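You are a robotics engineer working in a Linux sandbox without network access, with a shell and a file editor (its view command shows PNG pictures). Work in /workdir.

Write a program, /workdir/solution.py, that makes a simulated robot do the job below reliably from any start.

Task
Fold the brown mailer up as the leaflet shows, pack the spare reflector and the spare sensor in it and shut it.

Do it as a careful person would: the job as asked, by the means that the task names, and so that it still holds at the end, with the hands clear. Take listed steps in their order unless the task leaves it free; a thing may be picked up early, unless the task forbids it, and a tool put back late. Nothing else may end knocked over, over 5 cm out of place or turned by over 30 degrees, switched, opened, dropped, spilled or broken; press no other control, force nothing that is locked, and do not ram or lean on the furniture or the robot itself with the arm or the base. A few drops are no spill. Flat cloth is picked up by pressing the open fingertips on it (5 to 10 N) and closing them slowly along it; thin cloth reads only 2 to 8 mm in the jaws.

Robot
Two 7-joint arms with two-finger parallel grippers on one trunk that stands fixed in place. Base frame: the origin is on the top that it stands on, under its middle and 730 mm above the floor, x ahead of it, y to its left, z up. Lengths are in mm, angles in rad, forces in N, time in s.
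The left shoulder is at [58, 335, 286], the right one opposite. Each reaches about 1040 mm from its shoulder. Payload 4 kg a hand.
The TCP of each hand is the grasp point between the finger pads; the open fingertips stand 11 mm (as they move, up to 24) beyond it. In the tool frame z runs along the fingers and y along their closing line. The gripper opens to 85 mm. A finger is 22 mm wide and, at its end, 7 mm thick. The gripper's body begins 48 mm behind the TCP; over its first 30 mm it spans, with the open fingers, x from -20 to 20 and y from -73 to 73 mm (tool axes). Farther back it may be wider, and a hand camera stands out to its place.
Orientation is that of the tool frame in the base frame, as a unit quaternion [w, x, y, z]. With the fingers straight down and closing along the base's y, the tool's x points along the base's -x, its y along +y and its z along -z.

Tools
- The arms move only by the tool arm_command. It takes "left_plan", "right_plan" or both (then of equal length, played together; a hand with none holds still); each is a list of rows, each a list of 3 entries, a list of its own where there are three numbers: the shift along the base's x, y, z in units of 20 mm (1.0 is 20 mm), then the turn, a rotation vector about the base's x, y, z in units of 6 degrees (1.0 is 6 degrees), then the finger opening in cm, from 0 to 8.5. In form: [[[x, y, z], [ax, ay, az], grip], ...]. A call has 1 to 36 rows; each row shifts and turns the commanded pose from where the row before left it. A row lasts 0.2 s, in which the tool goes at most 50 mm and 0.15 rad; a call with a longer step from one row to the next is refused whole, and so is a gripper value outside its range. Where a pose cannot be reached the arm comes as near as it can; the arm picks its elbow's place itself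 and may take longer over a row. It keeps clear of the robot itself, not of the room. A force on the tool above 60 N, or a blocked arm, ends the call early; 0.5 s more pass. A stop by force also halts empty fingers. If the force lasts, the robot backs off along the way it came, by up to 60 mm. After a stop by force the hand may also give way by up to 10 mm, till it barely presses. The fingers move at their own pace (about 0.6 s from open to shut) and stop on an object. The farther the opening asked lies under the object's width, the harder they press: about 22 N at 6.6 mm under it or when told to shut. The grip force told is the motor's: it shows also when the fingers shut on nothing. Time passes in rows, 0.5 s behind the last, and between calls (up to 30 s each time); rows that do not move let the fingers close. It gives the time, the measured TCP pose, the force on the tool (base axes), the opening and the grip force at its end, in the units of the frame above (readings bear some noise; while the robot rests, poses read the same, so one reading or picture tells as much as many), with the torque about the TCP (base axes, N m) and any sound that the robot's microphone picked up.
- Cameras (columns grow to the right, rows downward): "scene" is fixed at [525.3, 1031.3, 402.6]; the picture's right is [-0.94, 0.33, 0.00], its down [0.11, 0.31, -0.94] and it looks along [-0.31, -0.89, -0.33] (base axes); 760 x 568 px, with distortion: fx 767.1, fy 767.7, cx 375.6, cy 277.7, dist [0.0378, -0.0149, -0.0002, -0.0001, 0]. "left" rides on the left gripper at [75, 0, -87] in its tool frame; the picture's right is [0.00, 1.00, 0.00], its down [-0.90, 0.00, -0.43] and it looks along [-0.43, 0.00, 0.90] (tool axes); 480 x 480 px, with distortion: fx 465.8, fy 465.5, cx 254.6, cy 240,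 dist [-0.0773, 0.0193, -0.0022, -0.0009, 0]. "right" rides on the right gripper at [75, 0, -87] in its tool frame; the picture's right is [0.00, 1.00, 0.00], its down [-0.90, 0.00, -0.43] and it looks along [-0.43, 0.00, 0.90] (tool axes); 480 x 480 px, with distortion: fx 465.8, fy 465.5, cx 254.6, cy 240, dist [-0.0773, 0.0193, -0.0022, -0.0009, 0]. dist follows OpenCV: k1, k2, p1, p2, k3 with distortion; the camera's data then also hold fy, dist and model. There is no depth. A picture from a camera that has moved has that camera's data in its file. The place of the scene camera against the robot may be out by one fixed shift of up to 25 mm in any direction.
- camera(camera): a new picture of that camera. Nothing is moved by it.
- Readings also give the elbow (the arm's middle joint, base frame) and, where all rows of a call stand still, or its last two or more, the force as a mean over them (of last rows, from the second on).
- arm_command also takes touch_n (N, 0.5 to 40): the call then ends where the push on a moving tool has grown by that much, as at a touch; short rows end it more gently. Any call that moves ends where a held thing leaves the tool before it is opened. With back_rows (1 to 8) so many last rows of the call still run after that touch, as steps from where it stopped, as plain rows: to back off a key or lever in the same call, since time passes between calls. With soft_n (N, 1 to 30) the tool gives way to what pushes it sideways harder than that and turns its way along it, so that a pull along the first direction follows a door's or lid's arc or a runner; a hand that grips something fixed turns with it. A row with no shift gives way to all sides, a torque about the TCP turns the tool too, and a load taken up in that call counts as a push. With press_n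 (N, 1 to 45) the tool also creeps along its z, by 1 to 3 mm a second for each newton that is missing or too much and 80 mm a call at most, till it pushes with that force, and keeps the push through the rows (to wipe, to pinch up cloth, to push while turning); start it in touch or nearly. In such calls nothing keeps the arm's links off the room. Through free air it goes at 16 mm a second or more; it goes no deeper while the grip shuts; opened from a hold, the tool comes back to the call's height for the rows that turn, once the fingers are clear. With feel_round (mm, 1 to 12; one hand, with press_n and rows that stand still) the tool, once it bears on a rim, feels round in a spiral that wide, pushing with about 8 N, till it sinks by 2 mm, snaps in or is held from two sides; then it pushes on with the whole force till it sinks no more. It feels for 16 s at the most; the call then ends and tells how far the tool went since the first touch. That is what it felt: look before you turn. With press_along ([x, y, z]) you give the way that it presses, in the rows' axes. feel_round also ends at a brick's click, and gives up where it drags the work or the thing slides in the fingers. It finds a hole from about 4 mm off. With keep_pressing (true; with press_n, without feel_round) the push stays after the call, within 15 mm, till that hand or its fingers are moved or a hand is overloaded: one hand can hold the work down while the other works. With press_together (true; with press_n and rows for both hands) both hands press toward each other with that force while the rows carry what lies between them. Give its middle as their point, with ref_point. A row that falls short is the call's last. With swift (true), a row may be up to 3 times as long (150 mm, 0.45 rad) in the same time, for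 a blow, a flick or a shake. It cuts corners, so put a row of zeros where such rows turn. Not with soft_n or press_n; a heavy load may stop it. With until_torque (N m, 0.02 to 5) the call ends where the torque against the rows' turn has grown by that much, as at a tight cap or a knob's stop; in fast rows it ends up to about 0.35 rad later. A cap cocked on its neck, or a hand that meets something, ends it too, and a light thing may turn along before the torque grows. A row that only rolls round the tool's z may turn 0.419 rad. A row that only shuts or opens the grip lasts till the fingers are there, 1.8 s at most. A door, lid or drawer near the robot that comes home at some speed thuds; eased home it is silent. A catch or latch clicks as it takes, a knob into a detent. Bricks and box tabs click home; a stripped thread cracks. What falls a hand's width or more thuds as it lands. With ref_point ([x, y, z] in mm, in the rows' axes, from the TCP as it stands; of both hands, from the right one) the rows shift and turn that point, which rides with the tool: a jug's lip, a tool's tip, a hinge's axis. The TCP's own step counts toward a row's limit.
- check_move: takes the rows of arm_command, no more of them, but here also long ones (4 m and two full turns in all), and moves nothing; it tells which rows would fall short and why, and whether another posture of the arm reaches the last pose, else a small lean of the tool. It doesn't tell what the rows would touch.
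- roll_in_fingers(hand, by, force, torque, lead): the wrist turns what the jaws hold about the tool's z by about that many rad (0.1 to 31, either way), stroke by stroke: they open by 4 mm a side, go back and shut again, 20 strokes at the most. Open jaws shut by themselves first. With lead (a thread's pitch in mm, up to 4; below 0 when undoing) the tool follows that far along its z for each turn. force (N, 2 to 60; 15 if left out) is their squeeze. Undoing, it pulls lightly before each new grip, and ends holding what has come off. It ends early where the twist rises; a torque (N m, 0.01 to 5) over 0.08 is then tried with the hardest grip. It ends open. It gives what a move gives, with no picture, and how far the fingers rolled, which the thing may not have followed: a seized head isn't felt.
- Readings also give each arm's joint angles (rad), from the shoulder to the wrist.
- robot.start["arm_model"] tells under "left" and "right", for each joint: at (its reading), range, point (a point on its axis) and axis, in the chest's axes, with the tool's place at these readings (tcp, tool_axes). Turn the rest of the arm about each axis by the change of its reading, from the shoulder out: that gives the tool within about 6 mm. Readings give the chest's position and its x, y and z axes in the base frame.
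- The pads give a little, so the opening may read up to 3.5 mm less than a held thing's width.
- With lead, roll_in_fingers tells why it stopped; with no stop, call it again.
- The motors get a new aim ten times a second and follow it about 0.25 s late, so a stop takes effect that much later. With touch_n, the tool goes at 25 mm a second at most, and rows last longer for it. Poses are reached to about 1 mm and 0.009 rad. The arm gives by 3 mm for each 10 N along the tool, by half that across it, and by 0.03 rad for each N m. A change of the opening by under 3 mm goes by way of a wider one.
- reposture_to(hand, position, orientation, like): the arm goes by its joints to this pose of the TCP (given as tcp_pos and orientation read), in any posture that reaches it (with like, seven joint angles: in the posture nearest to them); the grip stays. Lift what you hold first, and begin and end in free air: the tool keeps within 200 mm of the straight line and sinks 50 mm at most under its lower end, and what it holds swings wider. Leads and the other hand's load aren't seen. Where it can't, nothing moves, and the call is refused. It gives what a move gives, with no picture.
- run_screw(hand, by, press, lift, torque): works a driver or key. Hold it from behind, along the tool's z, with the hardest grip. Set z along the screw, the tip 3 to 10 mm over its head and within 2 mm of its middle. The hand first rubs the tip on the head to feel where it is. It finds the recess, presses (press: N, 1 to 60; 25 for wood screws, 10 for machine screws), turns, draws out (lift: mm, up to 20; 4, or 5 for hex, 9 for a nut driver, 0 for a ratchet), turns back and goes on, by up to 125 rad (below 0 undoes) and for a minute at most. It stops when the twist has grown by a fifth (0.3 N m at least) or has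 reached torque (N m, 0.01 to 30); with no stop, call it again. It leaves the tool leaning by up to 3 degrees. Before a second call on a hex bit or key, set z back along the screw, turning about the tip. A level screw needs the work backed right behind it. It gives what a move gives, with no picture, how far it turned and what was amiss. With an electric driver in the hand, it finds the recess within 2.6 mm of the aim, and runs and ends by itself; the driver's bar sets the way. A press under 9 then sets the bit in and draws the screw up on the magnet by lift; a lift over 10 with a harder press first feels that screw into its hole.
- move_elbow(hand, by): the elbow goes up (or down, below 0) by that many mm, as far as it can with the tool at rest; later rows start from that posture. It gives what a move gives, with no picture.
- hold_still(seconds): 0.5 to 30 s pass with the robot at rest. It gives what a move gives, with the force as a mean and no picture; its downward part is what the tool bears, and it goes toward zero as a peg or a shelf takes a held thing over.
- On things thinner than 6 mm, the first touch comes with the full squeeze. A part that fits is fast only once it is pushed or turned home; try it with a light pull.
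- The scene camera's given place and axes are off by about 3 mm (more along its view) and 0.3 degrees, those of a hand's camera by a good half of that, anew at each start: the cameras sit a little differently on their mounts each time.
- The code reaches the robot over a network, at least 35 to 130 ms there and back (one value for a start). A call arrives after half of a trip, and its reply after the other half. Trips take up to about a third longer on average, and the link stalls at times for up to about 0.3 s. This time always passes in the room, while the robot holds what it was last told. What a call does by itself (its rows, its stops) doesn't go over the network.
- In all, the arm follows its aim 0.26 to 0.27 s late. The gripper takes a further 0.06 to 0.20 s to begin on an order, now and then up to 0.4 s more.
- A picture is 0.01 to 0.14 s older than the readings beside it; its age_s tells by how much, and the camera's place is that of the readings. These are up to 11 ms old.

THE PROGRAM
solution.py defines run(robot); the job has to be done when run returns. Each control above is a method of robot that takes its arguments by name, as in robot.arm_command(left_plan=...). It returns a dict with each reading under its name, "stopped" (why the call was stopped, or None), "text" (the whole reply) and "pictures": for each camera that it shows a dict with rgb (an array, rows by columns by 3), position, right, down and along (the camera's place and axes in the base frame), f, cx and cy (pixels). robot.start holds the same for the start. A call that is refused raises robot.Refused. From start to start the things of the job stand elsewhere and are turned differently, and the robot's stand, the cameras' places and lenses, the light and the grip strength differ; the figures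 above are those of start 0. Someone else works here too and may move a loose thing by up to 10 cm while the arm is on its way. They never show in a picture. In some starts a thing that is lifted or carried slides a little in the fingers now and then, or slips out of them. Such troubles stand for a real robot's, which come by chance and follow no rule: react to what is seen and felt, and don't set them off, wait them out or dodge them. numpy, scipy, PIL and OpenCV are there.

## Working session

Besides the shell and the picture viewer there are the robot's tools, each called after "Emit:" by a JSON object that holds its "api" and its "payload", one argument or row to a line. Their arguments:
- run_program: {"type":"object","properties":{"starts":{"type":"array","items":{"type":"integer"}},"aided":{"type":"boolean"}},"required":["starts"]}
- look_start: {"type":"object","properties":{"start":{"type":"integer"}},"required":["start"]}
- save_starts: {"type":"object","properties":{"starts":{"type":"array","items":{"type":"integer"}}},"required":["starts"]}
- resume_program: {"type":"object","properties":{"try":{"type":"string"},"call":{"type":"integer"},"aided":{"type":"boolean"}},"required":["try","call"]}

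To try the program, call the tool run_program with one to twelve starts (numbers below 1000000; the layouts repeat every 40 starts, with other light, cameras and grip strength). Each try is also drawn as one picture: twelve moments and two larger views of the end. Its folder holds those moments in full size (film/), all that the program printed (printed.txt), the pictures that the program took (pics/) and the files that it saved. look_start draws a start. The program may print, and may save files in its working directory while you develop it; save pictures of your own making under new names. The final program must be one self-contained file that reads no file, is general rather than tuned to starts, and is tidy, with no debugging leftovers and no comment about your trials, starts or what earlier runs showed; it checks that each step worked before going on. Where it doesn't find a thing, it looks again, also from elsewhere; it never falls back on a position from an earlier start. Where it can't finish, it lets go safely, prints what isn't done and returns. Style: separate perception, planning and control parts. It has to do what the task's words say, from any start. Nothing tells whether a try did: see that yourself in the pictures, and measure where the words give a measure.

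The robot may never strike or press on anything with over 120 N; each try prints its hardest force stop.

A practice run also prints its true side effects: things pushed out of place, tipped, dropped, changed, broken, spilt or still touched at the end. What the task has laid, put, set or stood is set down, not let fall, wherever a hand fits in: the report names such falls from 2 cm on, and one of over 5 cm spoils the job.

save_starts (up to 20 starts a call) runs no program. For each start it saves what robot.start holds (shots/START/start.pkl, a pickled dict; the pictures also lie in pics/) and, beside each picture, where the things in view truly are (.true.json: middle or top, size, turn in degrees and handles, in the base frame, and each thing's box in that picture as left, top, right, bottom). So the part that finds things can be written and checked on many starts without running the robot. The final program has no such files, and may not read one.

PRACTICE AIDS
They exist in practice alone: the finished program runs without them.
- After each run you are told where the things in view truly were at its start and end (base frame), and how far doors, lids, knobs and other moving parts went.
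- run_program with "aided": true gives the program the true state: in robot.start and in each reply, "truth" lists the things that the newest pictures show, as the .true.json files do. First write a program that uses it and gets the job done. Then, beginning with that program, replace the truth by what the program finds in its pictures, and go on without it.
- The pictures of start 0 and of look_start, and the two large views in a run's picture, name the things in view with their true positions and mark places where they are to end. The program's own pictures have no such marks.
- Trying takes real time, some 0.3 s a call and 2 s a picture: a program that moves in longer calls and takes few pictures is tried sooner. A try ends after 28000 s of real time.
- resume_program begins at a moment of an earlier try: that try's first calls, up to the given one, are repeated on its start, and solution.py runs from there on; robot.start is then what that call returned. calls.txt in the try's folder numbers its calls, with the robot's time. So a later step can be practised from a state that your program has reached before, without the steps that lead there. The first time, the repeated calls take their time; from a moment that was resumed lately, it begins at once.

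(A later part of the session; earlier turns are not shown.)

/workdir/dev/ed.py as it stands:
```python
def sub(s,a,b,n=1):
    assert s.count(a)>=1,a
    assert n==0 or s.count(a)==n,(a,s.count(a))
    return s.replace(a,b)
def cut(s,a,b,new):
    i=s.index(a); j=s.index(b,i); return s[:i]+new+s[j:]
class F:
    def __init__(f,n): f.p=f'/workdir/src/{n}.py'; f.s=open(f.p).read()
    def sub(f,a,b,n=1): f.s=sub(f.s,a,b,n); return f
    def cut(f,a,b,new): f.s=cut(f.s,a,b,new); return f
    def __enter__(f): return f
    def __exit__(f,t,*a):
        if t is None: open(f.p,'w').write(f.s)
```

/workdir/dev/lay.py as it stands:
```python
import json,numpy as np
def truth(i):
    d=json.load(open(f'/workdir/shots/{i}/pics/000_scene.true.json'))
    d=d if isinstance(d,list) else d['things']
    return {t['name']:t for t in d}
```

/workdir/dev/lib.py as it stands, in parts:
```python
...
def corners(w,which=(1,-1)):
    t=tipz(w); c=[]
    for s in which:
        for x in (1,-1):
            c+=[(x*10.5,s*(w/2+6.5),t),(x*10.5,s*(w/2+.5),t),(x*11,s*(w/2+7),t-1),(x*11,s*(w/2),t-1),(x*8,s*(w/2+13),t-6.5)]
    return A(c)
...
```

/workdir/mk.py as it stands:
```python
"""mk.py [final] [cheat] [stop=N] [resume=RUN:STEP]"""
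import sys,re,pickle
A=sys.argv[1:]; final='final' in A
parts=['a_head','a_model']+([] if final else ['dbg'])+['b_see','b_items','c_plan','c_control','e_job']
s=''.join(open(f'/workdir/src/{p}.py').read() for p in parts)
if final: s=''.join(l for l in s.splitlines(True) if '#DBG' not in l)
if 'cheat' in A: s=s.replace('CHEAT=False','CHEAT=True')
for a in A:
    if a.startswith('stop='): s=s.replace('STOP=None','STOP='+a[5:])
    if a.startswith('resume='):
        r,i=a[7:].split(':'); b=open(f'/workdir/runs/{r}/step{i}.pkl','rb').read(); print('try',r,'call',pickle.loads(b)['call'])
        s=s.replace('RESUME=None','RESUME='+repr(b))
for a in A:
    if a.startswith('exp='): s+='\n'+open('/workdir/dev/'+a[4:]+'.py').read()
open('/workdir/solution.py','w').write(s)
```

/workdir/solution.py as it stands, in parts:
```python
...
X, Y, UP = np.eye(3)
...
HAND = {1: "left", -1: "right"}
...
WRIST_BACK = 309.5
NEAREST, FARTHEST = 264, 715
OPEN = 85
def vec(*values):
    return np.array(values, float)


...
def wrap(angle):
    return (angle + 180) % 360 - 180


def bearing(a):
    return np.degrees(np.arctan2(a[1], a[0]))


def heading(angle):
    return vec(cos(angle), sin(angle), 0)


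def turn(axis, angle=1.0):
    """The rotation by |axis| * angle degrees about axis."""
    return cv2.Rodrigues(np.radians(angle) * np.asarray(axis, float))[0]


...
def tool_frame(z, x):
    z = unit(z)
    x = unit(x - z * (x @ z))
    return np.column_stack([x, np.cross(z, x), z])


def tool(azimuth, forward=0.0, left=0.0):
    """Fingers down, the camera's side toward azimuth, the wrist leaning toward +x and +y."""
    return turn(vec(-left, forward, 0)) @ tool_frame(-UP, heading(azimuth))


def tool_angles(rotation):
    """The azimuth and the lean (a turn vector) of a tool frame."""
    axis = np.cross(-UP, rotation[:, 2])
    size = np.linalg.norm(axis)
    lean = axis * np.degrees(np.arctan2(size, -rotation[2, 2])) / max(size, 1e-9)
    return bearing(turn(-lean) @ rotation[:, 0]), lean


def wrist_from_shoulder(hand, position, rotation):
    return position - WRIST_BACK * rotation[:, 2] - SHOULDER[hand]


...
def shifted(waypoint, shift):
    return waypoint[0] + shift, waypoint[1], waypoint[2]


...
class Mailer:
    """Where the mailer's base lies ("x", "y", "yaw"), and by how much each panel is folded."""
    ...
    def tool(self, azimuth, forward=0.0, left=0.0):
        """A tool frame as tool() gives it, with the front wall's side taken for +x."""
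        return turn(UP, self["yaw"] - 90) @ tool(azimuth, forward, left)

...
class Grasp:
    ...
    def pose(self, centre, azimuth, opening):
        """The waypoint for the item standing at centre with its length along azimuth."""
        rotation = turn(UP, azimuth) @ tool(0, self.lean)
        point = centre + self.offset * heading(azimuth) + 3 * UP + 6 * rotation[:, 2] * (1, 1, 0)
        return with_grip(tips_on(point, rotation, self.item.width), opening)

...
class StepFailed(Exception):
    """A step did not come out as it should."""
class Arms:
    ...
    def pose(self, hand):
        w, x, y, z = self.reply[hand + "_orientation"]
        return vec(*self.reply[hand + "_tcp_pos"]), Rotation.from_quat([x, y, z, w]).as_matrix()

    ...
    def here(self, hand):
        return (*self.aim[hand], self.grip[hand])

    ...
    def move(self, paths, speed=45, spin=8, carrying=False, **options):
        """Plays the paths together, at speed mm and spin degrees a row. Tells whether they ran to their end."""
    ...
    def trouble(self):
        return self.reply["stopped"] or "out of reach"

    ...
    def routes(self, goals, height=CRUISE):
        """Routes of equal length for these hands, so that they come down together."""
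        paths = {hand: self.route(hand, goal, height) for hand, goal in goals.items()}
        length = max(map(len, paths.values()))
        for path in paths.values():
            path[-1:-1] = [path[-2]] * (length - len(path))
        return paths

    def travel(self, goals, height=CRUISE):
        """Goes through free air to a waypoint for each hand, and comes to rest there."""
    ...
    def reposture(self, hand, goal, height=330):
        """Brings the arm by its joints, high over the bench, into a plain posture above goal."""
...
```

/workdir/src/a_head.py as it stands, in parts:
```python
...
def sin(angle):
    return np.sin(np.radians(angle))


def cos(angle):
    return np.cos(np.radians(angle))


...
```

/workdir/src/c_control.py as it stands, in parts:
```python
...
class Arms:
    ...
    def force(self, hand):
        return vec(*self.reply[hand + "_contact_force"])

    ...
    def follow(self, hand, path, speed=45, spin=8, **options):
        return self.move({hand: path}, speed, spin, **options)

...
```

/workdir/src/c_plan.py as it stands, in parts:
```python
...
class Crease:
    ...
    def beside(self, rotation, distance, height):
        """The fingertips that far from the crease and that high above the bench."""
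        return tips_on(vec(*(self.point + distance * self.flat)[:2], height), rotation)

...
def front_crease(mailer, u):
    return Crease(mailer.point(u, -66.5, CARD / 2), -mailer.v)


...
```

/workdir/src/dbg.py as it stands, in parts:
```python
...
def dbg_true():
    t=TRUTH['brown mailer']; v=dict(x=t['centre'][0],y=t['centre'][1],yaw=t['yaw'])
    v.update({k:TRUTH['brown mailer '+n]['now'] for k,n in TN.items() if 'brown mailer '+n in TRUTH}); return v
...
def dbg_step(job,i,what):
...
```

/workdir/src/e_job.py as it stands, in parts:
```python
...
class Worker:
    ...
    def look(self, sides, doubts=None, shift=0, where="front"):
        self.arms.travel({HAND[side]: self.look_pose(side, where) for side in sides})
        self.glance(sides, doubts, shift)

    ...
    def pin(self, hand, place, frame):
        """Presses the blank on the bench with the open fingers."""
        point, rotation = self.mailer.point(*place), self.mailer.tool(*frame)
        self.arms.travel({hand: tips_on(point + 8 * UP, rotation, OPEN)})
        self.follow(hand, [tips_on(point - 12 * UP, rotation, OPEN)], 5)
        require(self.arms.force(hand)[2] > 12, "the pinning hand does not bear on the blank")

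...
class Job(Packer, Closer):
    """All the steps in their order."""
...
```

```bash
cd /workdir && python3 - <<'E'
import sys; sys.path.insert(0,'dev')
from ed import F
with F('a_head') as f:
    f.sub("WRIST_BACK = 309.5\nNEAREST, FARTHEST = 264, 715\n","UPPER_ARM, FOREARM, WRIST_BACK = 420.8, 314.4, 309.5\nNEAREST, FARTHEST, MOST_BEND = 264, 715, 110\n")
    f.sub("def tip_length(opening):",'''def wrist_bend(hand, position, rotation):
    """The angle between the forearm and the fingers, with the elbow up."""
    wrist = wrist_from_shoulder(hand, position, rotation)
    reach = np.linalg.norm(wrist)
    along = np.clip((reach ** 2 + FOREARM ** 2 - UPPER_ARM ** 2) / (2 * reach * FOREARM), -1, 1)
    ahead, _, up = tool_frame(wrist, UP).T[[2, 1, 0]]
    return np.degrees(np.arccos((along * ahead - np.sqrt(1 - along ** 2) * up) @ rotation[:, 2]))


def tip_length(opening):''')
with F('c_plan') as f:
    f.cut("def free_route","def upright_posture",'''def eased(hand, waypoint):
    """The waypoint, shifted level toward or from the shoulder till the arm is at ease there."""
    point, rotation, opening = waypoint
    wrist = wrist_from_shoulder(hand, point, rotation)
    outward = heading(bearing(wrist))
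    point = point + max(np.sqrt(max(NEAREST ** 2 - wrist[2] ** 2, 0)) - wrist @ outward, 0) * outward
    for _ in range(30):
        if np.linalg.norm(wrist_from_shoulder(hand, point, rotation)) > FARTHEST or wrist_bend(hand, point, rotation) > MOST_BEND:
            point = point - 8 * outward
    return point, rotation, opening


def free_route(hand, start, goal, height=0, wound=0.0):
    """Waypoints up, over at that height or above, and down to goal. They turn the way that the last joint,
    wound as far as given, allows, and keep within the arm's reach."""
    (p0, r0, _), (p1, r1, opening) = start, goal
    height = max(p0[2], p1[2], height)
    (az0, lean0), (az1, lean1) = tool_angles(r0), tool_angles(r1)
    out0, out1 = (bearing(wrist_from_shoulder(hand, p, r)) for p, r in ((p0, r0), (p1, r1)))
    twist = wrap(az1 - out1) - (wound + wrap(az0 - out0 - wound)) + out1 - out0
    path = []
    for k in np.linspace(0, 1, int(max(abs(twist) / 33, np.linalg.norm((p1 - p0)[:2]) / 130)) + 2):
        point, rotation = vec(*(p0 + k * (p1 - p0))[:2], height), turn(lean0 + k * (lean1 - lean0)) @ tool(az0 + k * twist)
        path.append(eased(hand, (point, rotation, opening if k else start[2])))
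    return path + [goal]


''')
with F('c_control') as f:
    f.cut("    def travel(","    def reposture(",'''    def travel(self, goals, height=CRUISE):
        """Goes through free air to a waypoint for each hand, and comes to rest there. What the readings then
        show of a lasting offset is taken into the aim."""
        def go():
            return self.move({hand: path + path[-1:] * 3 for hand, path in self.routes(goals, height).items()}, spin=8.4)

        if not go():
            for hand, goal in goals.items():
                if not self.reply["stopped"] and np.linalg.norm(self.pose(hand)[0] - goal[0]) > 6 and self.fell_short(hand):
                    self.reposture(hand, goal)
            if self.reply["stopped"] or not go():
                raise StepFailed(f"a hand did not get to its place ({self.trouble()})")
        for hand in goals:
            self.aim[hand] = 0.7 * self.aim[hand][0] + 0.3 * self.pose(hand)[0], self.aim[hand][1]

''')
    f.sub('''            for hand, goal in goals.items():
                if not self.reply["stopped"] and np.linalg.norm(self.pose(hand)[0] - goal[0]) > 6 and self.fell_short(hand):
                    self.reposture(hand, goal)
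''','''            for hand in [hand for hand in goals if f"{hand} hand out of reach" in self.reply["text"]]:
                self.reposture(hand, goals[hand])
''')
    f.sub("start, goal = (shifted(pose, max(0, height - pose[0][2]) * UP) for pose in (self.here(hand), goal))","start, goal = (eased(hand, shifted(pose, max(0, height - pose[0][2]) * UP)) for pose in (self.here(hand), goal))")
with F('e_job') as f:
    f.sub("        return self.mailer.point(side * u, v, z), self.mailer.tool(side * azimuth, forward, side * outward), OPEN\n","        rotation = self.mailer.tool(side * azimuth, forward, side * outward)\n        return eased(HAND[side], (self.mailer.point(side * u, v, z), rotation, OPEN))\n")
    f.sub("self.arms.travel({hand: (vec(x, y, height), tool(azimuth), OPEN) for hand, (x, y, azimuth) in places.items()})","self.arms.travel({hand: eased(hand, (vec(x, y, height), tool(azimuth), OPEN))\n                          for hand, (x, y, azimuth) in places.items()})")
    f.sub("for beyond in (7, 1, -5, -bite, -bite)]","for beyond in (7, 7, -bite, -bite, -bite)]")
    f.sub("for angle in (15, 30, 42)], 20)","for angle in (15, 30, 42)], 4)")
    f.sub("return abs(corners[:, 0]).max() < 86 and abs(corners[:, 1] - 4).max() < 53","return abs(corners[:, 0]).max() < 92 and abs(corners[:, 1] - 6).max() < 61")
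E
python3 mk.py cheat; cat > /tmp/t.py <<'E'
import sys; sys.path.insert(0,'/workdir')
from solution import *
w,x,y,z=[-0.021, 0.977, 0.162, -0.139]; print(wrist_bend('right',vec(376.4, -155.6, 263.9),Rotation.from_quat([x,y,z,w]).as_matrix()),np.degrees(1.44))
w,x,y,z=[-0.001, 0.803, 0.596, -0.005]; print(wrist_bend('left',vec(346.2, 178.1, 109.4),Rotation.from_quat([x,y,z,w]).as_matrix()),np.degrees(.604))
m=Mailer(dict(x=239,y=227,yaw=112)); print(wrist_bend('right',vec(385,122,374),m.tool(0,10)),wrist_bend('right',vec(403,142,390),m.tool(0,10)), eased('right',(vec(403,142,390),m.tool(0,10),0))[0])
E
python3 /tmp/t.py; cat dev/dry.py | head -60
```

```text
82.8158102847518 82.50592249883854
34.44243690209733 34.606650825901724
117.95070390942551 131.5392797574276 [348.1  73.2 390. ]
"""dry run of solution.py without perception: reach, joint limits, hand-hand distance"""
import sys; sys.path.insert(0,'/workdir/dev')
from fake import Fake
from lay import truth
from data import true_values
import numpy as np
for n in map(int,sys.argv[1:]):
    G={}; exec(compile(open('/workdir/solution.py').read(),'sol','exec'),G); T=truth(n); print('start',n)
    f=Fake(n,(280,0,90)); f.check_move=lambda **k:dict(text='ok'); f.truth=f.start['truth']=[]
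    def survey(s):
        s.overview(); s.mailer=G['Mailer'](true_values(T)); P=G['BENCH'].points; s.bench=(P[...,0]<(640 if n in(3,9) else 350))&(P[...,0]>-60)
        s.items={k:G['Item'](k,T['spare '+k]['centre'],T['spare '+k]['yaw']) for k in G['Item'].SIZES if 'spare '+k in T}
    def glance(s,sides,doubts=None,shift=0): s.mailer=s.mailer.changed(doubts or {})
    G['Surveyor'].survey=survey; G['Worker'].glance=glance; G['Eyes'].view=lambda s,h:None
    G['fit_outline']=lambda v,it,*a:(1,it); G['judge_item']=lambda *a:(1,1)
    def req(c,t):
        if not c and not any(w in t for w in('missed','bear','click')): print('   req',t)
    G['require']=req
    op=G['Arms'].opening; G['Arms'].opening=lambda s,h:op(s,h)+(8 if op(s,h) in(43,33) else 0)
    ac=f.arm_command
    def arm(**k):
        import io,contextlib
        o=io.StringIO()
        with contextlib.redirect_stdout(o): r=ac(**k)
        for h in('left_plan','right_plan'):
            for row in k.get(h,[]): assert np.linalg.norm(row[0])<=2.5 and np.linalg.norm(row[1])*6<=8.59 and 0<=row[2]<=8.5,row
        f.rows+=len(k.get('left_plan') or k.get('right_plan'))+3
        if o.getvalue():
            fr=sys._getframe(1)
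            while fr.f_code.co_name in("move","follow","both","travel","look","go","feel"): fr=fr.f_back
            print(fr.f_code.co_name,fr.f_lineno,o.getvalue().strip())
        return r
    f.arm_command=arm; f.rows=0
    G['run'](f); print('calls',f.n,'time',f.rows*.2)
```

```bash
cd /workdir && timeout 500 python3 dev/dry.py 17 2>&1 | tail -12 | cut -c1-200; rm -f step*.pkl
```

```text
crease_tuck 1565 !! 170 {'left j7': np.float64(-3.01)} {'left': array([193.6,  20. , 245.6])}
crease_tuck 1568 !! 171 {'left j7': np.float64(-2.91), 'hh': 33} {'left': array([196.1,  20. , 183.8])}
crease_tuck 1569 !! 172 {'hh': 23} {'left': array([320.3,  20. , 247.6])}
enter_wings 1591 !! 180 {'left j6': np.float64(2.02)} {'left': array([324.5,  93.9,  92.1]), 'right': array([324.5, -93.9,  92.1])}
leave_wing 1595 !! 181 {'right j6': np.float64(1.96)} {'right': array([364. , -96.5, 106.4])}
leave_wing 1595 !! 186 {'left j6': np.float64(2.03), 'left ik': 6} {'left': array([364. ,  96.5, 106.4])}
leave_wing 1596 !! 187 {'left j6': np.float64(1.99)} {'left': array([405., 190., 165.])}
shut_lid 1623 !! 200 {'hh': 19} {'left': array([329.2,   0. , 100.7])}
shut_lid 1624 !! 201 {'hh': 17} {'left': array([329.2,   0. ,  83.7])}
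shut_lid 1625 !! 202 {'hh': 18} {'left': array([329.2, 130. , 183.7]), 'right': array([ 230.9, -130. ,  189.7])}
Done: the mailer is folded, packed and shut.
calls 206 time 562.2
```

Emit:
{"api": "run_program", "payload": {
  "starts": [0,1,17,23,4,10],
  "aided": true
}}

```text
start 0: the program ran to its end; ended at 195 s after 68 calls; force stops 0; side effects: none; picture: runs/049_start0/film.png
truly, at the start (base frame, mm): brown mailer middle [258.0, 75.0, 2.0], turned 58.0 degrees; spare reflector middle [244.0, 467.0, 9.0], turned -116.0 degrees; brown mailer inside top [254.0, 77.0, 3.0], turned 58.0 degrees; spare sensor middle [95.0, -134.0, 11.0], turned -32.0 degrees; brown mailer front wall middle [340.0, 22.0, 2.0], turned to 0.0 degrees (shut 90.0, open 0.0); brown mailer right front ear middle [412.0, 137.0, 2.0], turned to -0.0 degrees (shut 90.0, open 0.0); brown mailer right outer wall middle [333.0, 193.0, 2.0], turned to 0.0 degrees (shut 90.0, open 0.0); brown mailer left front ear middle [267.0, -91.0, 2.0], turned to -0.0 degrees (shut 90.0, open 0.0); brown mailer right wall top middle [352.0, 222.0, 2.0], turned to 0.0 degrees (shut 90.0, open 0.0); brown mailer left outer wall middle [183.0, -43.0, 2.0], turned to 0.0 degrees (shut 90.0, open 0.0); brown mailer right inner wall middle [370.0, 251.0, 2.0], turned to 0.0 degrees (shut 90.0, open 0.0); brown mailer back wall middle [175.0, 128.0, 2.0], turned to -0.0 degrees (shut 90.0, open 0.0); brown mailer left wall top middle [164.0, -73.0, 2.0], turned to 0.0 degrees (shut 90.0, open 0.0); brown mailer right back ear middle [249.0, 240.0, 2.0], turned to 0.0 degrees (shut 90.0, open 0.0); brown mailer left inner wall middle [145.0, -102.0, 2.0], turned to 0.0 degrees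 (shut 90.0, open 0.0); brown mailer left back ear middle [104.0, 13.0, 2.0], turned to 0.0 degrees (shut 90.0, open 0.0)
truly, at the end (base frame, mm): brown mailer middle [255.0, 82.0, 2.0], turned 60.0 degrees; spare reflector middle [244.0, 467.0, 9.0], turned -116.0 degrees; brown mailer inside top [252.0, 84.0, 3.0], turned 60.0 degrees; spare sensor middle [306.0, 341.0, 11.0], turned -178.0 degrees; brown mailer back wall middle [170.0, 131.0, 2.0], turned to 0.0 degrees (shut 90.0, open 0.0); brown mailer left outer wall middle [185.0, -39.0, 2.0], turned to 0.0 degrees (shut 90.0, open 0.0); brown mailer left back ear middle [104.0, 14.0, 2.0], turned to 0.0 degrees (shut 90.0, open 0.0); brown mailer front wall middle [340.0, 34.0, 2.0], turned to 0.1 degrees (shut 90.0, open 0.0); brown mailer left wall top middle [168.0, -69.0, 2.0], turned to -0.0 degrees (shut 90.0, open 0.0); brown mailer right front ear middle [407.0, 151.0, 2.0], turned to -0.0 degrees (shut 90.0, open 0.0); brown mailer left front ear middle [272.0, -83.0, 2.0], turned to 0.0 degrees (shut 90.0, open 0.0); brown mailer lid middle [87.0, 180.0, 2.0], turned to -0.0 degrees (shut 90.0, open 0.0); brown mailer left inner wall middle [151.0, -99.0, 2.0], turned to -0.0 degrees (shut 90.0, open 0.0); brown mailer right outer wall middle [325.0, 204.0, 2.0], turned to 0.1 degrees (shut 90.0, open 0.0); brown mailer right wall top middle [343.0, 234.0, 2.0], turned to 0.0 degrees (shut 90.0, open 0.0); brown mailer left lid wing middle [25.0, 76.0, 2.0], turned to 0.0 degrees (shut 90.0, open 0.0)
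truly, parts that move: brown mailer front wall turns from 90 (shut) to 0 (open) degrees: 0 at the start, 0 to 0.1 on the way, 0.1 at the end; brown mailer right front ear turns from 90 (shut) to 0 (open) degrees: -0 at the start, -0 to -0 on the way, -0 at the end; brown mailer right outer wall turns from 90 (shut) to 0 (open) degrees: 0 at the start, 0 to 0.1 on the way, 0.1 at the end; brown mailer left front ear turns from 90 (shut) to 0 (open) degrees: -0 at the start, -0 to -0 on the way, 0 at the end; brown mailer right wall top turns from 90 (shut) to 0 (open) degrees: 0 at the start, 0 to 0 on the way, 0 at the end; brown mailer left outer wall turns from 90 (shut) to 0 (open) degrees: 0 at the start, 0 to 0 on the way, 0 at the end; brown mailer right inner wall turns from 90 (shut) to 0 (open) degrees: 0 at the start, 0 to 0 on the way, -0 at the end; brown mailer back wall turns from 90 (shut) to 0 (open) degrees: -0 at the start, -0 to -0 on the way, 0 at the end
fold front wall: the front wall did not rise
fold front wall: the front wall did not rise
fold front wall: the front wall did not rise
Not done: the front wall, and all that comes after it.

start 1: the program ran to its end; ended at 198 s after 70 calls; force stops 0; side effects: none; picture: runs/049_start1/film.png
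truly, at the start (base frame, mm): brown mailer middle [258.0, -129.0, 2.0], turned 106.0 degrees; spare reflector middle [48.0, 200.0, 9.0], turned -154.0 degrees; brown mailer inside top [254.0, -130.0, 3.0], turned 106.0 degrees; spare sensor middle [272.0, -446.0, 11.0], turned -43.0 degrees; brown mailer front wall middle [352.0, -103.0, 2.0], turned to 0.0 degrees (shut 90.0, open 0.0); brown mailer right front ear middle [315.0, 27.0, 2.0], turned to -0.0 degrees (shut 90.0, open 0.0); brown mailer left front ear middle [388.0, -233.0, 2.0], turned to -0.0 degrees (shut 90.0, open 0.0); brown mailer left inner wall middle [314.0, -330.0, 2.0], turned to 0.0 degrees (shut 90.0, open 0.0); brown mailer left wall top middle [305.0, -297.0, 2.0], turned to 0.0 degrees (shut 90.0, open 0.0); dustpan middle [420.0, -950.0, 399.0], turned -90.0 degrees; brown mailer left outer wall middle [296.0, -264.0, 2.0], turned to 0.0 degrees (shut 90.0, open 0.0); lid middle [280.0, -860.0, 22.0], turned -90.0 degrees; brown mailer right outer wall middle [220.0, 6.0, 2.0], turned to 0.0 degrees (shut 90.0, open 0.0)
truly, at the end (base frame, mm): brown mailer middle [252.0, -134.0, 2.0], turned 103.0 degrees; spare reflector middle [338.0, -545.0, 9.0], turned 0.0 degrees; brown mailer inside top [248.0, -135.0, 3.0], turned 103.0 degrees; spare sensor middle [272.0, -446.0, 11.0], turned -43.0 degrees; brown mailer back wall middle [157.0, -156.0, 2.0], turned to 0.0 degrees (shut 90.0, open 0.0); brown mailer right outer wall middle [221.0, 3.0, 2.0], turned to 0.0 degrees (shut 90.0, open 0.0); brown mailer right back ear middle [128.0, -24.0, 2.0], turned to 0.0 degrees (shut 90.0, open 0.0); brown mailer front wall middle [348.0, -112.0, 2.0], turned to 0.0 degrees (shut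 90.0, open 0.0); brown mailer right wall top middle [213.0, 37.0, 2.0], turned to -0.0 degrees (shut 90.0, open 0.0); brown mailer left front ear middle [377.0, -244.0, 2.0], turned to 0.0 degrees (shut 90.0, open 0.0); brown mailer right front ear middle [316.0, 19.0, 2.0], turned to 0.0 degrees (shut 90.0, open 0.0); brown mailer lid middle [63.0, -177.0, 2.0], turned to -0.0 degrees (shut 90.0, open 0.0); brown mailer right inner wall middle [206.0, 70.0, 2.0], turned to -0.0 degrees (shut 90.0, open 0.0); brown mailer left outer wall middle [284.0, -270.0, 2.0], turned to 0.0 degrees (shut 90.0, open 0.0); brown mailer left wall top middle [291.0, -304.0, 2.0], turned to -0.0 degrees (shut 90.0, open 0.0); brown mailer right lid wing middle [34.0, -60.0, 2.0], turned to 0.0 degrees (shut 90.0, open 0.0)
truly, parts that move: brown mailer front wall turns from 90 (shut) to 0 (open) degrees: 0 at the start, 0 to 0 on the way, 0 at the end; brown mailer right front ear turns from 90 (shut) to 0 (open) degrees: -0 at the start, -0 to -0 on the way, 0 at the end; brown mailer left front ear turns from 90 (shut) to 0 (open) degrees: -0 at the start, -0 to -0 on the way, 0 at the end; brown mailer left inner wall turns from 90 (shut) to 0 (open) degrees: 0 at the start, 0 to 0 on the way, -0 at the end; brown mailer left wall top turns from 90 (shut) to 0 (open) degrees: 0 at the start, 0 to 0 on the way, -0 at the end; brown mailer left outer wall turns from 90 (shut) to 0 (open) degrees: 0 at the start, 0 to 0 on the way, 0 at the end; brown mailer right outer wall turns from 90 (shut) to 0 (open) degrees: 0 at the start, 0 to 0 on the way, 0 at the end; brown mailer left back ear turns from 90 (shut) to 0 (open) degrees: 0 at the start, 0 to 0 on the way, 0 at the end
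fold front wall: the front wall did not rise
fold front wall: the front wall did not rise
fold front wall: the front wall did not rise
Not done: the front wall, and all that comes after it.

start 17: the program ran to its end; ended at 518 s after 187 calls; force stops 0; side effects: none; picture: runs/049_start17/film.png
truly, at the start (base frame, mm): brown mailer middle [240.0, 227.0, 2.0], turned 111.0 degrees; spare reflector middle [316.0, 578.0, 9.0], turned 54.0 degrees; brown mailer inside top [236.0, 226.0, 3.0], turned 111.0 degrees; spare sensor middle [75.0, -145.0, 11.0], turned 36.0 degrees; brown mailer left inner wall middle [316.0, 32.0, 2.0], turned to 0.0 degrees (shut 90.0, open 0.0); brown mailer left wall top middle [303.0, 64.0, 2.0], turned to 0.0 degrees (shut 90.0, open 0.0); brown mailer left outer wall middle [291.0, 96.0, 2.0], turned to 0.0 degrees (shut 90.0, open 0.0); brown mailer left front ear middle [379.0, 136.0, 2.0], turned to -0.0 degrees (shut 90.0, open 0.0); brown mailer left back ear middle [199.0, 66.0, 2.0], turned to 0.0 degrees (shut 90.0, open 0.0); rusty roller middle [185.0, 984.0, 28.0], turned 90.0 degrees; brown mailer front wall middle [331.0, 262.0, 2.0], turned to 0.0 degrees (shut 90.0, open 0.0); roller cradle middle [185.0, 1020.0, 10.0], turned 90.0 degrees; brown mailer left lid wing middle [101.0, 44.0, 2.0], turned to 0.0 degrees (shut 90.0, open 0.0); brown mailer back wall middle [149.0, 191.0, 2.0], turned to -0.0 degrees (shut 90.0, open 0.0); brown mailer lid middle [59.0, 157.0, 2.0], turned to -0.0 degrees (shut 90.0, open 0.0)
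truly, at the end (base frame, mm): brown mailer middle [290.0, -4.0, 2.0], turned 90.0 degrees; spare reflector middle [316.0, 578.0, 9.0], turned 54.0 degrees; brown mailer inside top [286.0, -4.0, 3.0], turned 90.0 degrees; spare sensor middle [272.0, -319.0, 11.0], turned -1.0 degrees; brown mailer right lid wing middle [211.0, 116.0, 131.0], turned to 0.2 degrees (shut 90.0, open 0.0); brown mailer tuck flap middle [202.0, -4.0, 221.0], turned to -0.0 degrees (shut 90.0, open 0.0); brown mailer right wall top middle [289.0, 101.0, 65.0], turned to 89.0 degrees (shut 90.0, open 0.0); brown mailer lid middle [211.0, -4.0, 129.0], turned to -0.2 degrees (shut 90.0, open 0.0); brown mailer right inner wall middle [289.0, 97.0, 34.0], turned to 90.4 degrees (shut 90.0, open 0.0); brown mailer right outer wall middle [289.0, 104.0, 33.0], turned to 89.5 degrees (shut 90.0, open 0.0); brown mailer right front ear middle [328.0, 101.0, 33.0], turned to 89.6 degrees (shut 90.0, open 0.0); brown mailer back wall middle [220.0, -4.0, 33.0], turned to 84.6 degrees (shut 90.0, open 0.0); brown mailer front wall middle [358.0, -4.0, 33.0], turned to 86.9 degrees (shut 90.0, open 0.0); brown mailer left lid wing middle [211.0, -125.0, 131.0], turned to 0.1 degrees (shut 90.0, open 0.0); brown mailer left back ear middle [250.0, -110.0, 34.0], turned to 89.2 degrees (shut 90.0, open 0.0); brown mailer left front ear middle [328.0, -111.0, 33.0], turned to 85.2 degrees (shut 90.0, open 0.0)
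truly, parts that move: brown mailer left inner wall turns from 90 (shut) to 0 (open) degrees: 0 at the start, 0 to 64.6 on the way, 28.8 at the end; brown mailer left wall top turns from 90 (shut) to 0 (open) degrees: 0 at the start, 0 to 11.9 on the way, 0.9 at the end; brown mailer left outer wall turns from 90 (shut) to 0 (open) degrees: 0 at the start, -0.1 to 1.2 on the way, 0.4 at the end; brown mailer left front ear turns from 90 (shut) to 0 (open) degrees: -0 at the start, -78.8 to 167.7 on the way, 85.2 at the end; brown mailer left back ear turns from 90 (shut) to 0 (open) degrees: 0 at the start, 0 to 172 on the way, 89.2 at the end; brown mailer front wall turns from 90 (shut) to 0 (open) degrees: 0 at the start, 0 to 161.8 on the way, 86.9 at the end; brown mailer left lid wing turns from 90 (shut) to 0 (open) degrees: 0 at the start, 0 to 0.1 on the way, 0.1 at the end; brown mailer back wall turns from 90 (shut) to 0 (open) degrees: -0 at the start, -0.1 to 86.2 on the way, 84.6 at the end
fold front wall: the front wall did not rise
fold front wall: the front wall did not rise
close second side: a hand did not get to its place (stopped in row 3 (right hand): the arm was blocked (upper arm on something outside); the commanded pose is now the measured one)
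close second side: a hand did not get to its place (stopped in row 4 (right hand): the arm was blocked (upper arm on something outside); the commanded pose is now the measured one)
close second side: a hand did not get to its place (stopped in row 6 (right hand): the arm was blocked (upper arm on something outside); the commanded pose is now the measured one)
Not done: the second side wall, and all that comes after it.

start 23: the program ran to its end; ended at 193 s after 74 calls; force stops 0; side effects: none; picture: runs/049_start23/film.png
truly, at the start (base frame, mm): brown mailer middle [198.0, 89.0, 2.0], turned 58.0 degrees; spare reflector middle [164.0, 402.0, 9.0], turned 45.0 degrees; brown mailer inside top [195.0, 91.0, 3.0], turned 58.0 degrees; spare sensor middle [44.0, -241.0, 11.0], turned 2.0 degrees; brown mailer front wall middle [281.0, 37.0, 2.0], turned to 0.0 degrees (shut 90.0, open 0.0); brown mailer right front ear middle [352.0, 152.0, 2.0], turned to -0.0 degrees (shut 90.0, open 0.0); brown mailer right outer wall middle [273.0, 207.0, 2.0], turned to 0.0 degrees (shut 90.0, open 0.0); brown mailer right inner wall middle [309.0, 266.0, 2.0], turned to 0.0 degrees (shut 90.0, open 0.0); brown mailer right wall top middle [291.0, 237.0, 2.0], turned to 0.0 degrees (shut 90.0, open 0.0); brown mailer left front ear middle [209.0, -77.0, 2.0], turned to -0.0 degrees (shut 90.0, open 0.0); brown mailer left outer wall middle [124.0, -30.0, 2.0], turned to 0.0 degrees (shut 90.0, open 0.0); brown mailer right back ear middle [188.0, 254.0, 2.0], turned to 0.0 degrees (shut 90.0, open 0.0); brown mailer back wall middle [115.0, 141.0, 2.0], turned to -0.0 degrees (shut 90.0, open 0.0); brown mailer left wall top middle [106.0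, -60.0, 2.0], turned to 0.0 degrees (shut 90.0, open 0.0); brown mailer left inner wall middle [87.0, -89.0, 2.0], turned to 0.0 degrees (shut 90.0, open 0.0)
truly, at the end (base frame, mm): brown mailer middle [195.0, 94.0, 2.0], turned 60.0 degrees; spare reflector middle [164.0, 402.0, 9.0], turned 45.0 degrees; brown mailer inside top [191.0, 96.0, 3.0], turned 60.0 degrees; spare sensor middle [257.0, -319.0, 11.0], turned -2.0 degrees; brown mailer back wall middle [110.0, 143.0, 2.0], turned to 0.0 degrees (shut 90.0, open 0.0); brown mailer left outer wall middle [125.0, -28.0, 2.0], turned to 0.0 degrees (shut 90.0, open 0.0); brown mailer left back ear middle [44.0, 25.0, 2.0], turned to 0.0 degrees (shut 90.0, open 0.0); brown mailer left wall top middle [108.0, -58.0, 2.0], turned to -0.0 degrees (shut 90.0, open 0.0); brown mailer front wall middle [280.0, 45.0, 2.0], turned to 0.0 degrees (shut 90.0, open 0.0); brown mailer right front ear middle [346.0, 162.0, 2.0], turned to 0.0 degrees (shut 90.0, open 0.0); brown mailer left front ear middle [211.0, -71.0, 2.0], turned to 0.0 degrees (shut 90.0, open 0.0); brown mailer lid middle [26.0, 191.0, 2.0], turned to -0.0 degrees (shut 90.0, open 0.0); brown mailer left inner wall middle [91.0, -88.0, 2.0], turned to -0.0 degrees (shut 90.0, open 0.0); brown mailer right outer wall middle [265.0, 215.0, 2.0], turned to 0.0 degrees (shut 90.0, open 0.0); brown mailer right wall top middle [282.0, 245.0, 2.0], turned to -0.0 degrees (shut 90.0, open 0.0); brown mailer left lid wing middle [-35.0, 87.0, 2.0], turned to 0.0 degrees (shut 90.0, open 0.0)
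truly, parts that move: brown mailer front wall turns from 90 (shut) to 0 (open) degrees: 0 at the start, 0 to 0 on the way, 0 at the end; brown mailer right front ear turns from 90 (shut) to 0 (open) degrees: -0 at the start, -0 to -0 on the way, 0 at the end; brown mailer right outer wall turns from 90 (shut) to 0 (open) degrees: 0 at the start, 0 to 0 on the way, 0 at the end; brown mailer right inner wall turns from 90 (shut) to 0 (open) degrees: 0 at the start, 0 to 0 on the way, -0 at the end; brown mailer right wall top turns from 90 (shut) to 0 (open) degrees: 0 at the start, 0 to 0 on the way, -0 at the end; brown mailer left front ear turns from 90 (shut) to 0 (open) degrees: -0 at the start, -0 to -0 on the way, 0 at the end; brown mailer left outer wall turns from 90 (shut) to 0 (open) degrees: 0 at the start, 0 to 0 on the way, 0 at the end; brown mailer right back ear turns from 90 (shut) to 0 (open) degrees: 0 at the start, 0 to 0 on the way, 0 at the end
fold front wall: the front wall did not rise
fold front wall: the front wall did not rise
fold front wall: the front wall did not rise
Not done: the front wall, and all that comes after it.

start 4: the program ran to its end; ended at 182 s after 68 calls; force stops 0; side effects: none; picture: runs/049_start4/film.png
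truly, at the start (base frame, mm): brown mailer middle [202.0, 122.0, 2.0], turned 54.0 degrees; spare reflector middle [192.0, 409.0, 9.0], turned 178.0 degrees; brown mailer inside top [199.0, 125.0, 3.0], turned 54.0 degrees; spare sensor middle [98.0, -193.0, 11.0], turned -145.0 degrees; brown mailer front wall middle [281.0, 65.0, 2.0], turned to 0.0 degrees (shut 90.0, open 0.0); brown mailer right front ear middle [360.0, 175.0, 2.0], turned to -0.0 degrees (shut 90.0, open 0.0); brown mailer left front ear middle [201.0, -44.0, 2.0], turned to -0.0 degrees (shut 90.0, open 0.0); brown mailer right outer wall middle [285.0, 236.0, 2.0], turned to 0.0 degrees (shut 90.0, open 0.0); brown mailer right wall top middle [305.0, 264.0, 2.0], turned to 0.0 degrees (shut 90.0, open 0.0); brown mailer right inner wall middle [325.0, 292.0, 2.0], turned to 0.0 degrees (shut 90.0, open 0.0); brown mailer left outer wall middle [120.0, 9.0, 2.0], turned to 0.0 degrees (shut 90.0, open 0.0); brown mailer left wall top middle [100.0, -19.0, 2.0], turned to 0.0 degrees (shut 90.0, open 0.0); brown mailer back wall middle [123.0, 180.0, 2.0], turned to -0.0 degrees (shut 90.0, open 0.0); brown mailer right back ear middle [203.0, 288.0, 2.0], turned to 0.0 degrees (shut 90.0, open 0.0); brown mailer left inner wall middle [79.0, -47.0, 2.0], turned to 0.0 degrees (shut 90.0, open 0.0); brown mailer left back ear middle [45.0, 70.0, 2.0], turned to 0.0 degrees (shut 90.0, open 0.0)
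truly, at the end (base frame, mm): brown mailer middle [196.0, 131.0, 2.0], turned 57.0 degrees; spare reflector middle [192.0, 409.0, 9.0], turned 178.0 degrees; brown mailer inside top [193.0, 133.0, 3.0], turned 57.0 degrees; spare sensor middle [259.0, -319.0, 11.0], turned -180.0 degrees; brown mailer back wall middle [114.0, 184.0, 2.0], turned to 0.0 degrees (shut 90.0, open 0.0); brown mailer left outer wall middle [121.0, 13.0, 2.0], turned to 0.0 degrees (shut 90.0, open 0.0); brown mailer left back ear middle [42.0, 70.0, 2.0], turned to 0.0 degrees (shut 90.0, open 0.0); brown mailer left wall top middle [102.0, -16.0, 2.0], turned to -0.0 degrees (shut 90.0, open 0.0); brown mailer front wall middle [279.0, 78.0, 2.0], turned to 0.0 degrees (shut 90.0, open 0.0); brown mailer right front ear middle [351.0, 192.0, 2.0], turned to 0.1 degrees (shut 90.0, open 0.0); brown mailer left front ear middle [205.0, -35.0, 2.0], turned to 0.0 degrees (shut 90.0, open 0.0); brown mailer lid middle [33.0, 236.0, 2.0], turned to -0.0 degrees (shut 90.0, open 0.0); brown mailer left inner wall middle [83.0, -45.0, 2.0], turned to -0.0 degrees (shut 90.0, open 0.0); brown mailer right outer wall middle [272.0, 249.0, 2.0], turned to 0.0 degrees (shut 90.0, open 0.0); brown mailer right wall top middle [291.0, 278.0, 2.0], turned to -0.0 degrees (shut 90.0, open 0.0); brown mailer left lid wing middle [-34.0, 135.0, 2.0], turned to 0.0 degrees (shut 90.0, open 0.0)
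truly, parts that move: brown mailer front wall turns from 90 (shut) to 0 (open) degrees: 0 at the start, 0 to 0 on the way, 0 at the end; brown mailer right front ear turns from 90 (shut) to 0 (open) degrees: -0 at the start, -0 to 0.1 on the way, 0.1 at the end; brown mailer left front ear turns from 90 (shut) to 0 (open) degrees: -0 at the start, -0 to -0 on the way, 0 at the end; brown mailer right outer wall turns from 90 (shut) to 0 (open) degrees: 0 at the start, 0 to 0 on the way, 0 at the end; brown mailer right wall top turns from 90 (shut) to 0 (open) degrees: 0 at the start, 0 to 0 on the way, -0 at the end; brown mailer right inner wall turns from 90 (shut) to 0 (open) degrees: 0 at the start, 0 to 0 on the way, -0 at the end; brown mailer left outer wall turns from 90 (shut) to 0 (open) degrees: 0 at the start, 0 to 0 on the way, 0 at the end; brown mailer left wall top turns from 90 (shut) to 0 (open) degrees: 0 at the start, 0 to 0 on the way, -0 at the end
fold front wall: the front wall did not rise
fold front wall: the front wall did not rise
fold front wall: the front wall did not rise
Not done: the front wall, and all that comes after it.

start 10: the program ran to its end; ended at 627 s after 239 calls; force stops 0; side effects: none; picture: runs/049_start10/film.png
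truly, at the start (base frame, mm): brown mailer middle [227.0, -67.0, 2.0], turned 85.0 degrees; spare reflector middle [82.0, 166.0, 9.0], turned 148.0 degrees; brown mailer inside top [223.0, -67.0, 3.0], turned 85.0 degrees; spare sensor middle [171.0, -426.0, 11.0], turned 168.0 degrees; brown mailer front wall middle [324.0, -76.0, 2.0], turned to 0.0 degrees (shut 90.0, open 0.0); brown mailer left front ear middle [311.0, -210.0, 2.0], turned to -0.0 degrees (shut 90.0, open 0.0); brown mailer right front ear middle [335.0, 58.0, 2.0], turned to -0.0 degrees (shut 90.0, open 0.0); brown mailer left inner wall middle [208.0, -276.0, 2.0], turned to 0.0 degrees (shut 90.0, open 0.0); brown mailer left wall top middle [211.0, -242.0, 2.0], turned to 0.0 degrees (shut 90.0, open 0.0); brown mailer left outer wall middle [214.0, -207.0, 2.0], turned to 0.0 degrees (shut 90.0, open 0.0); lid middle [230.0, -810.0, 22.0], turned -90.0 degrees
truly, at the end (base frame, mm): brown mailer middle [287.0, 0.0, 2.0], turned 89.0 degrees; brown mailer right wall top middle [288.0, 105.0, 65.0], turned to 85.0 degrees (shut 90.0, open 0.0); brown mailer left wall top middle [285.0, -106.0, 65.0], turned to 80.9 degrees (shut 90.0, open 0.0); brown mailer right front ear middle [327.0, 104.0, 34.0], turned to 89.5 degrees (shut 90.0, open 0.0); brown mailer left front ear middle [324.0, -106.0, 34.0], turned to 89.6 degrees (shut 90.0, open 0.0); brown mailer right outer wall middle [288.0, 108.0, 33.0], turned to 89.5 degrees (shut 90.0, open 0.0); brown mailer right lid wing middle [283.0, 97.0, 38.0], turned to 89.0 degrees (shut 90.0, open 0.0); brown mailer right inner wall middle [288.0, 101.0, 34.0], turned to 94.3 degrees (shut 90.0, open 0.0); brown mailer left outer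 wall middle [285.0, -109.0, 33.0], turned to 89.6 degrees (shut 90.0, open 0.0); brown mailer left inner wall middle [285.0, -102.0, 35.0], turned to 98.4 degrees (shut 90.0, open 0.0); brown mailer left lid wing middle [280.0, -98.0, 38.0], turned to 89.0 degrees (shut 90.0, open 0.0); brown mailer lid middle [281.0, 0.0, 62.0], turned to 95.9 degrees (shut 90.0, open 0.0); brown mailer front wall middle [356.0, -1.0, 33.0], turned to 85.5 degrees (shut 90.0, open 0.0); brown mailer tuck flap middle [348.0, -1.0, 32.0], turned to 83.1 degrees (shut 90.0, open 0.0); brown mailer back wall middle [218.0, 1.0, 33.0], turned to 86.2 degrees (shut 90.0, open 0.0)
truly, parts that move: brown mailer front wall turns from 90 (shut) to 0 (open) degrees: 0 at the start, 0 to 161.8 on the way, 85.5 at the end; brown mailer left front ear turns from 90 (shut) to 0 (open) degrees: -0 at the start, -78.8 to 167.3 on the way, 89.6 at the end; brown mailer right front ear turns from 90 (shut) to 0 (open) degrees: -0 at the start, -78.8 to 166.9 on the way, 89.5 at the end; brown mailer left inner wall turns from 90 (shut) to 0 (open) degrees: 0 at the start, 0 to 110.5 on the way, 98.4 at the end; brown mailer left wall top turns from 90 (shut) to 0 (open) degrees: 0 at the start, 0 to 85.4 on the way, 80.9 at the end; brown mailer left outer wall turns from 90 (shut) to 0 (open) degrees: 0 at the start, -0.1 to 90.4 on the way, 89.6 at the end; brown mailer right inner wall turns from 90 (shut) to 0 (open) degrees: 0 at the start, 0 to 110.5 on the way, 94.3 at the end; brown mailer right wall top turns from 90 (shut) to 0 (open) degrees: 0 at the start, 0 to 95.2 on the way, 85 at the end
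Done: the mailer is folded, packed and shut.
```

```bash
cd /workdir && cat > dev/x_edge.py <<'E'
def run(robot):
    job = Job(robot); dbg_step(job, 0, ''); A = job.arms
    def rep(tag, hand):
        p = (A.pose(hand)[0] - job.mailer.origin) @ job.mailer.frame; F = A.force(hand) @ job.mailer.frame
        t = dbg_true(); T = vec(*A.reply[hand+'_wrist_torque']) @ job.mailer.frame
        print(tag, 'p', p, 'F', F, 'g%.1f' % A.opening(hand), 'x%.1f y%.1f yaw%.1f F%.1f' % (t['x'], t['y'], t['yaw'], t['front']))
    job.pin('right', (-40, 35, 3), (180, 0))
    job.look([1])
    for z, split in ((-2, 1), (-2, 2), (-4.5, 1), (-4.5, 2)):
        rotation, crease = job.mailer.tool(-90, 0), front_crease(job.mailer, 40)
        at = lambda d, z: crease.beside(rotation, d + 7, z)
        A.travel({'left': at(70, 5)}, 130); rep(f'z{z} above', 'left')
        if split == 2: A.follow('left', [at(70, z)] * 2, 4); rep(' down', 'left')
        A.follow('left', [at(63 + d, z) for d in (7, 7, -11, -11, -11)], 4); rep(' in', 'left')
        A.follow('left', [at(63 * cos(10) - 11, 63 * sin(10) - 3)], 4); rep(' up', 'left')
        A.follow('left', [at(80, 10), at(80, 40)]); job.look([1], {'front': 0}, 10)
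E
python3 mk.py cheat resume=049_start4:3 exp=x_edge; grep -A3 "FAILED close_second" runs/049_start17/log.txt | head -0; grep -B14 -m1 "FAILED close_second" runs/049_start17/log.txt | cut -c1-220; grep -h "FAILED\|OFF" runs/049_start10/log.txt | cut -c1-200
```

```text
try 049_start4 call 21
#164 roll_wall:1502 l 264,104,36 F1,1,3 g9 | rT=70 rI=110 
#165 roll_wall:1503 l 265,103,36 F0,4,4 g12 | rT=76 rI=104 
#166 roll_wall:1504 l 264,104,35 g24 | x=287 
#167 roll_wall:1509 l 282,102,105 g0 | 
#168 roll_wall:1511 l 282,103,94 g0 | rI=103 
#169 roll_wall:1512 l 281,102,91 e0,-1,7 F-2,-1,19 g0 | rT=90 rI=89  heard: click, click
#170 roll_wall:1513 l 282,103,103 g0 | 
STEP 7 the second side wall call=170 clock=480
#171 hold_wall:1522 l 268,101,108 e-1,-3,1 g40 | 
#172 hold_wall:1523 l 268,105,47 e0,1,3 F-2,3,6 g10 | 
#173 let_go:1128 r 278,-103,110 e1,2,4 g40 | y=-2 lbe=89 
#174 close_second_side:1540 r 372,-149,255 e0,2,5 g85 | x=289 
SEEN#175 close_second_side:1540 mis=0.014 288.5,-2.9,90.4  OFF rT:84/91 rI:96/89
#176 roll_wall:1491 r 365,-153,253 e98,105,223 g12 | stopped in row 3 (right hand): the arm was blocked (upper arm on something outside); the commanded pose is now the measured one
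FAILED close_second_side a hand did not get to its place (stopped in row 3 (right hand): the arm was blocked (upper arm on something outside); the commanded pose is now the measured one)
SEEN#165 close_second_side:1543 mis=0.002 280.2,-0.9,89.3 rO=87 lO=81 OFF lO:81/90
SEEN#237 shut_lid:1627 mis=0.019 286.5,-0.5,89.1 Lid=100 T=-9 rW=89 lW=77 OFF T:-9/83 rfe:83/90 lW:77/89
```

Emit:
{"api": "resume_program", "payload": {
  "try": "049_start4",
  "call": 21,
  "aided": true
}}

```text
start 4: the program ran to its end; ended at 125 s after 30 calls; force stops 0; side effects: mailer is still touched; picture: runs/050_start4/film.png
truly, at the start (base frame, mm): brown mailer middle [202.0, 122.0, 2.0], turned 54.0 degrees; spare reflector middle [192.0, 409.0, 9.0], turned 178.0 degrees; brown mailer inside top [199.0, 125.0, 3.0], turned 54.0 degrees; spare sensor middle [98.0, -193.0, 11.0], turned -145.0 degrees; brown mailer front wall middle [281.0, 65.0, 2.0], turned to 0.0 degrees (shut 90.0, open 0.0); brown mailer right front ear middle [360.0, 175.0, 2.0], turned to -0.0 degrees (shut 90.0, open 0.0); brown mailer left front ear middle [201.0, -44.0, 2.0], turned to -0.0 degrees (shut 90.0, open 0.0); brown mailer right outer wall middle [285.0, 236.0, 2.0], turned to 0.0 degrees (shut 90.0, open 0.0); brown mailer right wall top middle [305.0, 264.0, 2.0], turned to 0.0 degrees (shut 90.0, open 0.0); brown mailer right inner wall middle [325.0, 292.0, 2.0], turned to 0.0 degrees (shut 90.0, open 0.0); brown mailer left outer wall middle [120.0, 9.0, 2.0], turned to 0.0 degrees (shut 90.0, open 0.0); brown mailer left wall top middle [100.0, -19.0, 2.0], turned to 0.0 degrees (shut 90.0, open 0.0); brown mailer back wall middle [123.0, 180.0, 2.0],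 turned to -0.0 degrees (shut 90.0, open 0.0); brown mailer right back ear middle [203.0, 288.0, 2.0], turned to 0.0 degrees (shut 90.0, open 0.0); brown mailer left inner wall middle [79.0, -47.0, 2.0], turned to 0.0 degrees (shut 90.0, open 0.0); brown mailer left back ear middle [45.0, 70.0, 2.0], turned to 0.0 degrees (shut 90.0, open 0.0)
truly, at the end (base frame, mm): brown mailer middle [196.0, 131.0, 2.0], turned 57.0 degrees; spare reflector middle [192.0, 409.0, 9.0], turned 178.0 degrees; brown mailer inside top [192.0, 134.0, 3.0], turned 57.0 degrees; spare sensor middle [259.0, -319.0, 11.0], turned -180.0 degrees; brown mailer back wall middle [113.0, 184.0, 2.0], turned to 0.0 degrees (shut 90.0, open 0.0); brown mailer left outer wall middle [120.0, 13.0, 2.0], turned to 0.0 degrees (shut 90.0, open 0.0); brown mailer left back ear middle [42.0, 70.0, 2.0], turned to 0.0 degrees (shut 90.0, open 0.0); brown mailer front wall middle [278.0, 79.0, 2.0], turned to 0.0 degrees (shut 90.0, open 0.0); brown mailer left wall top middle [102.0, -16.0, 2.0], turned to -0.0 degrees (shut 90.0, open 0.0); brown mailer left front ear middle [205.0, -34.0, 2.0], turned to 0.0 degrees (shut 90.0, open 0.0); brown mailer lid middle [32.0, 236.0, 2.0], turned to -0.0 degrees (shut 90.0, open 0.0); brown mailer left inner wall middle [83.0, -45.0, 2.0], turned to -0.0 degrees (shut 90.0, open 0.0); brown mailer left lid wing middle [-34.0, 135.0, 2.0], turned to 0.0 degrees (shut 90.0, open 0.0); brown mailer right outer wall middle [271.0, 249.0, 2.0], turned to 0.0 degrees (shut 90.0, open 0.0); brown mailer right back ear middle [187.0, 297.0, 2.0], turned to 0.0 degrees (shut 90.0, open 0.0); brown mailer right wall top middle [290.0, 279.0, 2.0], turned to -0.0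 degrees (shut 90.0, open 0.0)
truly, parts that move: brown mailer front wall turns from 90 (shut) to 0 (open) degrees: 0 at the start, 0 to 8.8 on the way, 0 at the end; brown mailer right front ear turns from 90 (shut) to 0 (open) degrees: -0 at the start, -0 to -0 on the way, 0 at the end; brown mailer left front ear turns from 90 (shut) to 0 (open) degrees: -0 at the start, -0 to -0 on the way, 0 at the end; brown mailer right outer wall turns from 90 (shut) to 0 (open) degrees: 0 at the start, 0 to 0 on the way, 0 at the end; brown mailer right wall top turns from 90 (shut) to 0 (open) degrees: 0 at the start, 0 to 0 on the way, -0 at the end; brown mailer right inner wall turns from 90 (shut) to 0 (open) degrees: 0 at the start, 0 to 0 on the way, 0 at the end; brown mailer left outer wall turns from 90 (shut) to 0 (open) degrees: 0 at the start, 0 to 0 on the way, 0 at the end; brown mailer left wall top turns from 90 (shut) to 0 (open) degrees: 0 at the start, 0 to 0 on the way, -0 at the end
z-2 above p [  39.5 -142.    29.3] F [0.1 0.5 0.4] g0.0 x202.0 y123.0 yaw54.0 F0.0
 in p [  41.3 -130.2   23.8] F [ 2.5 -7.4  0.6] g0.0 x200.0 y125.0 yaw55.0 F0.0
 up p [  42.1 -128.1   32.3] F [ 3.2 -7.9 -1.8] g0.0 x199.0 y126.0 yaw55.0 F7.5
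z-2 above p [  42.1 -140.9   27.3] F [-0.1 -0.2 -0.1] g0.0 x199.0 y126.0 yaw55.0 F0.0
 down p [  40.7 -142.7   23.8] F [1.  1.5 4.9] g0.0 x199.0 y126.0 yaw55.0 F0.0
 in p [  41.  -132.2   24. ] F [ 3.  -9.6  0.7] g0.0 x198.0 y128.0 yaw56.0 F0.0
 up p [  41.2 -130.6   33.6] F [ 3.6 -9.8 -1.2] g0.0 x198.0 y128.0 yaw56.0 F8.8
z-4.5 above p [  40.5 -144.    30.2] F [-0.  -0.1 -0.1] g0.0 x198.0 y128.0 yaw56.0 F0.0
 in p [  40.5 -134.1   24.2] F [  0.2 -10.9   5.5] g0.0 x198.0 y128.0 yaw56.0 F-0.0
 up p [  41.6 -131.5   32.6] F [  3.2 -10.4  -0.7] g0.0 x197.0 y130.0 yaw57.0 F7.9
z-4.5 above p [  42.  -141.3   28.2] F [0.4 0.4 0.9] g0.1 x197.0 y130.0 yaw57.0 F0.1
 down p [  40.9 -142.2   23.9] F [ 0.4  3.9 11.5] g0.1 x197.0 y130.0 yaw57.0 F0.1
 in p [  39.7 -134.4   23.9] F [  0.5 -11.4   4.6] g0.1 x197.0 y130.0 yaw57.0 F0.1
 up p [  42.  -131.1   33.1] F [ 1.6 -8.8 -0.4] g0.1 x196.0 y131.0 yaw57.0 F8.3
```

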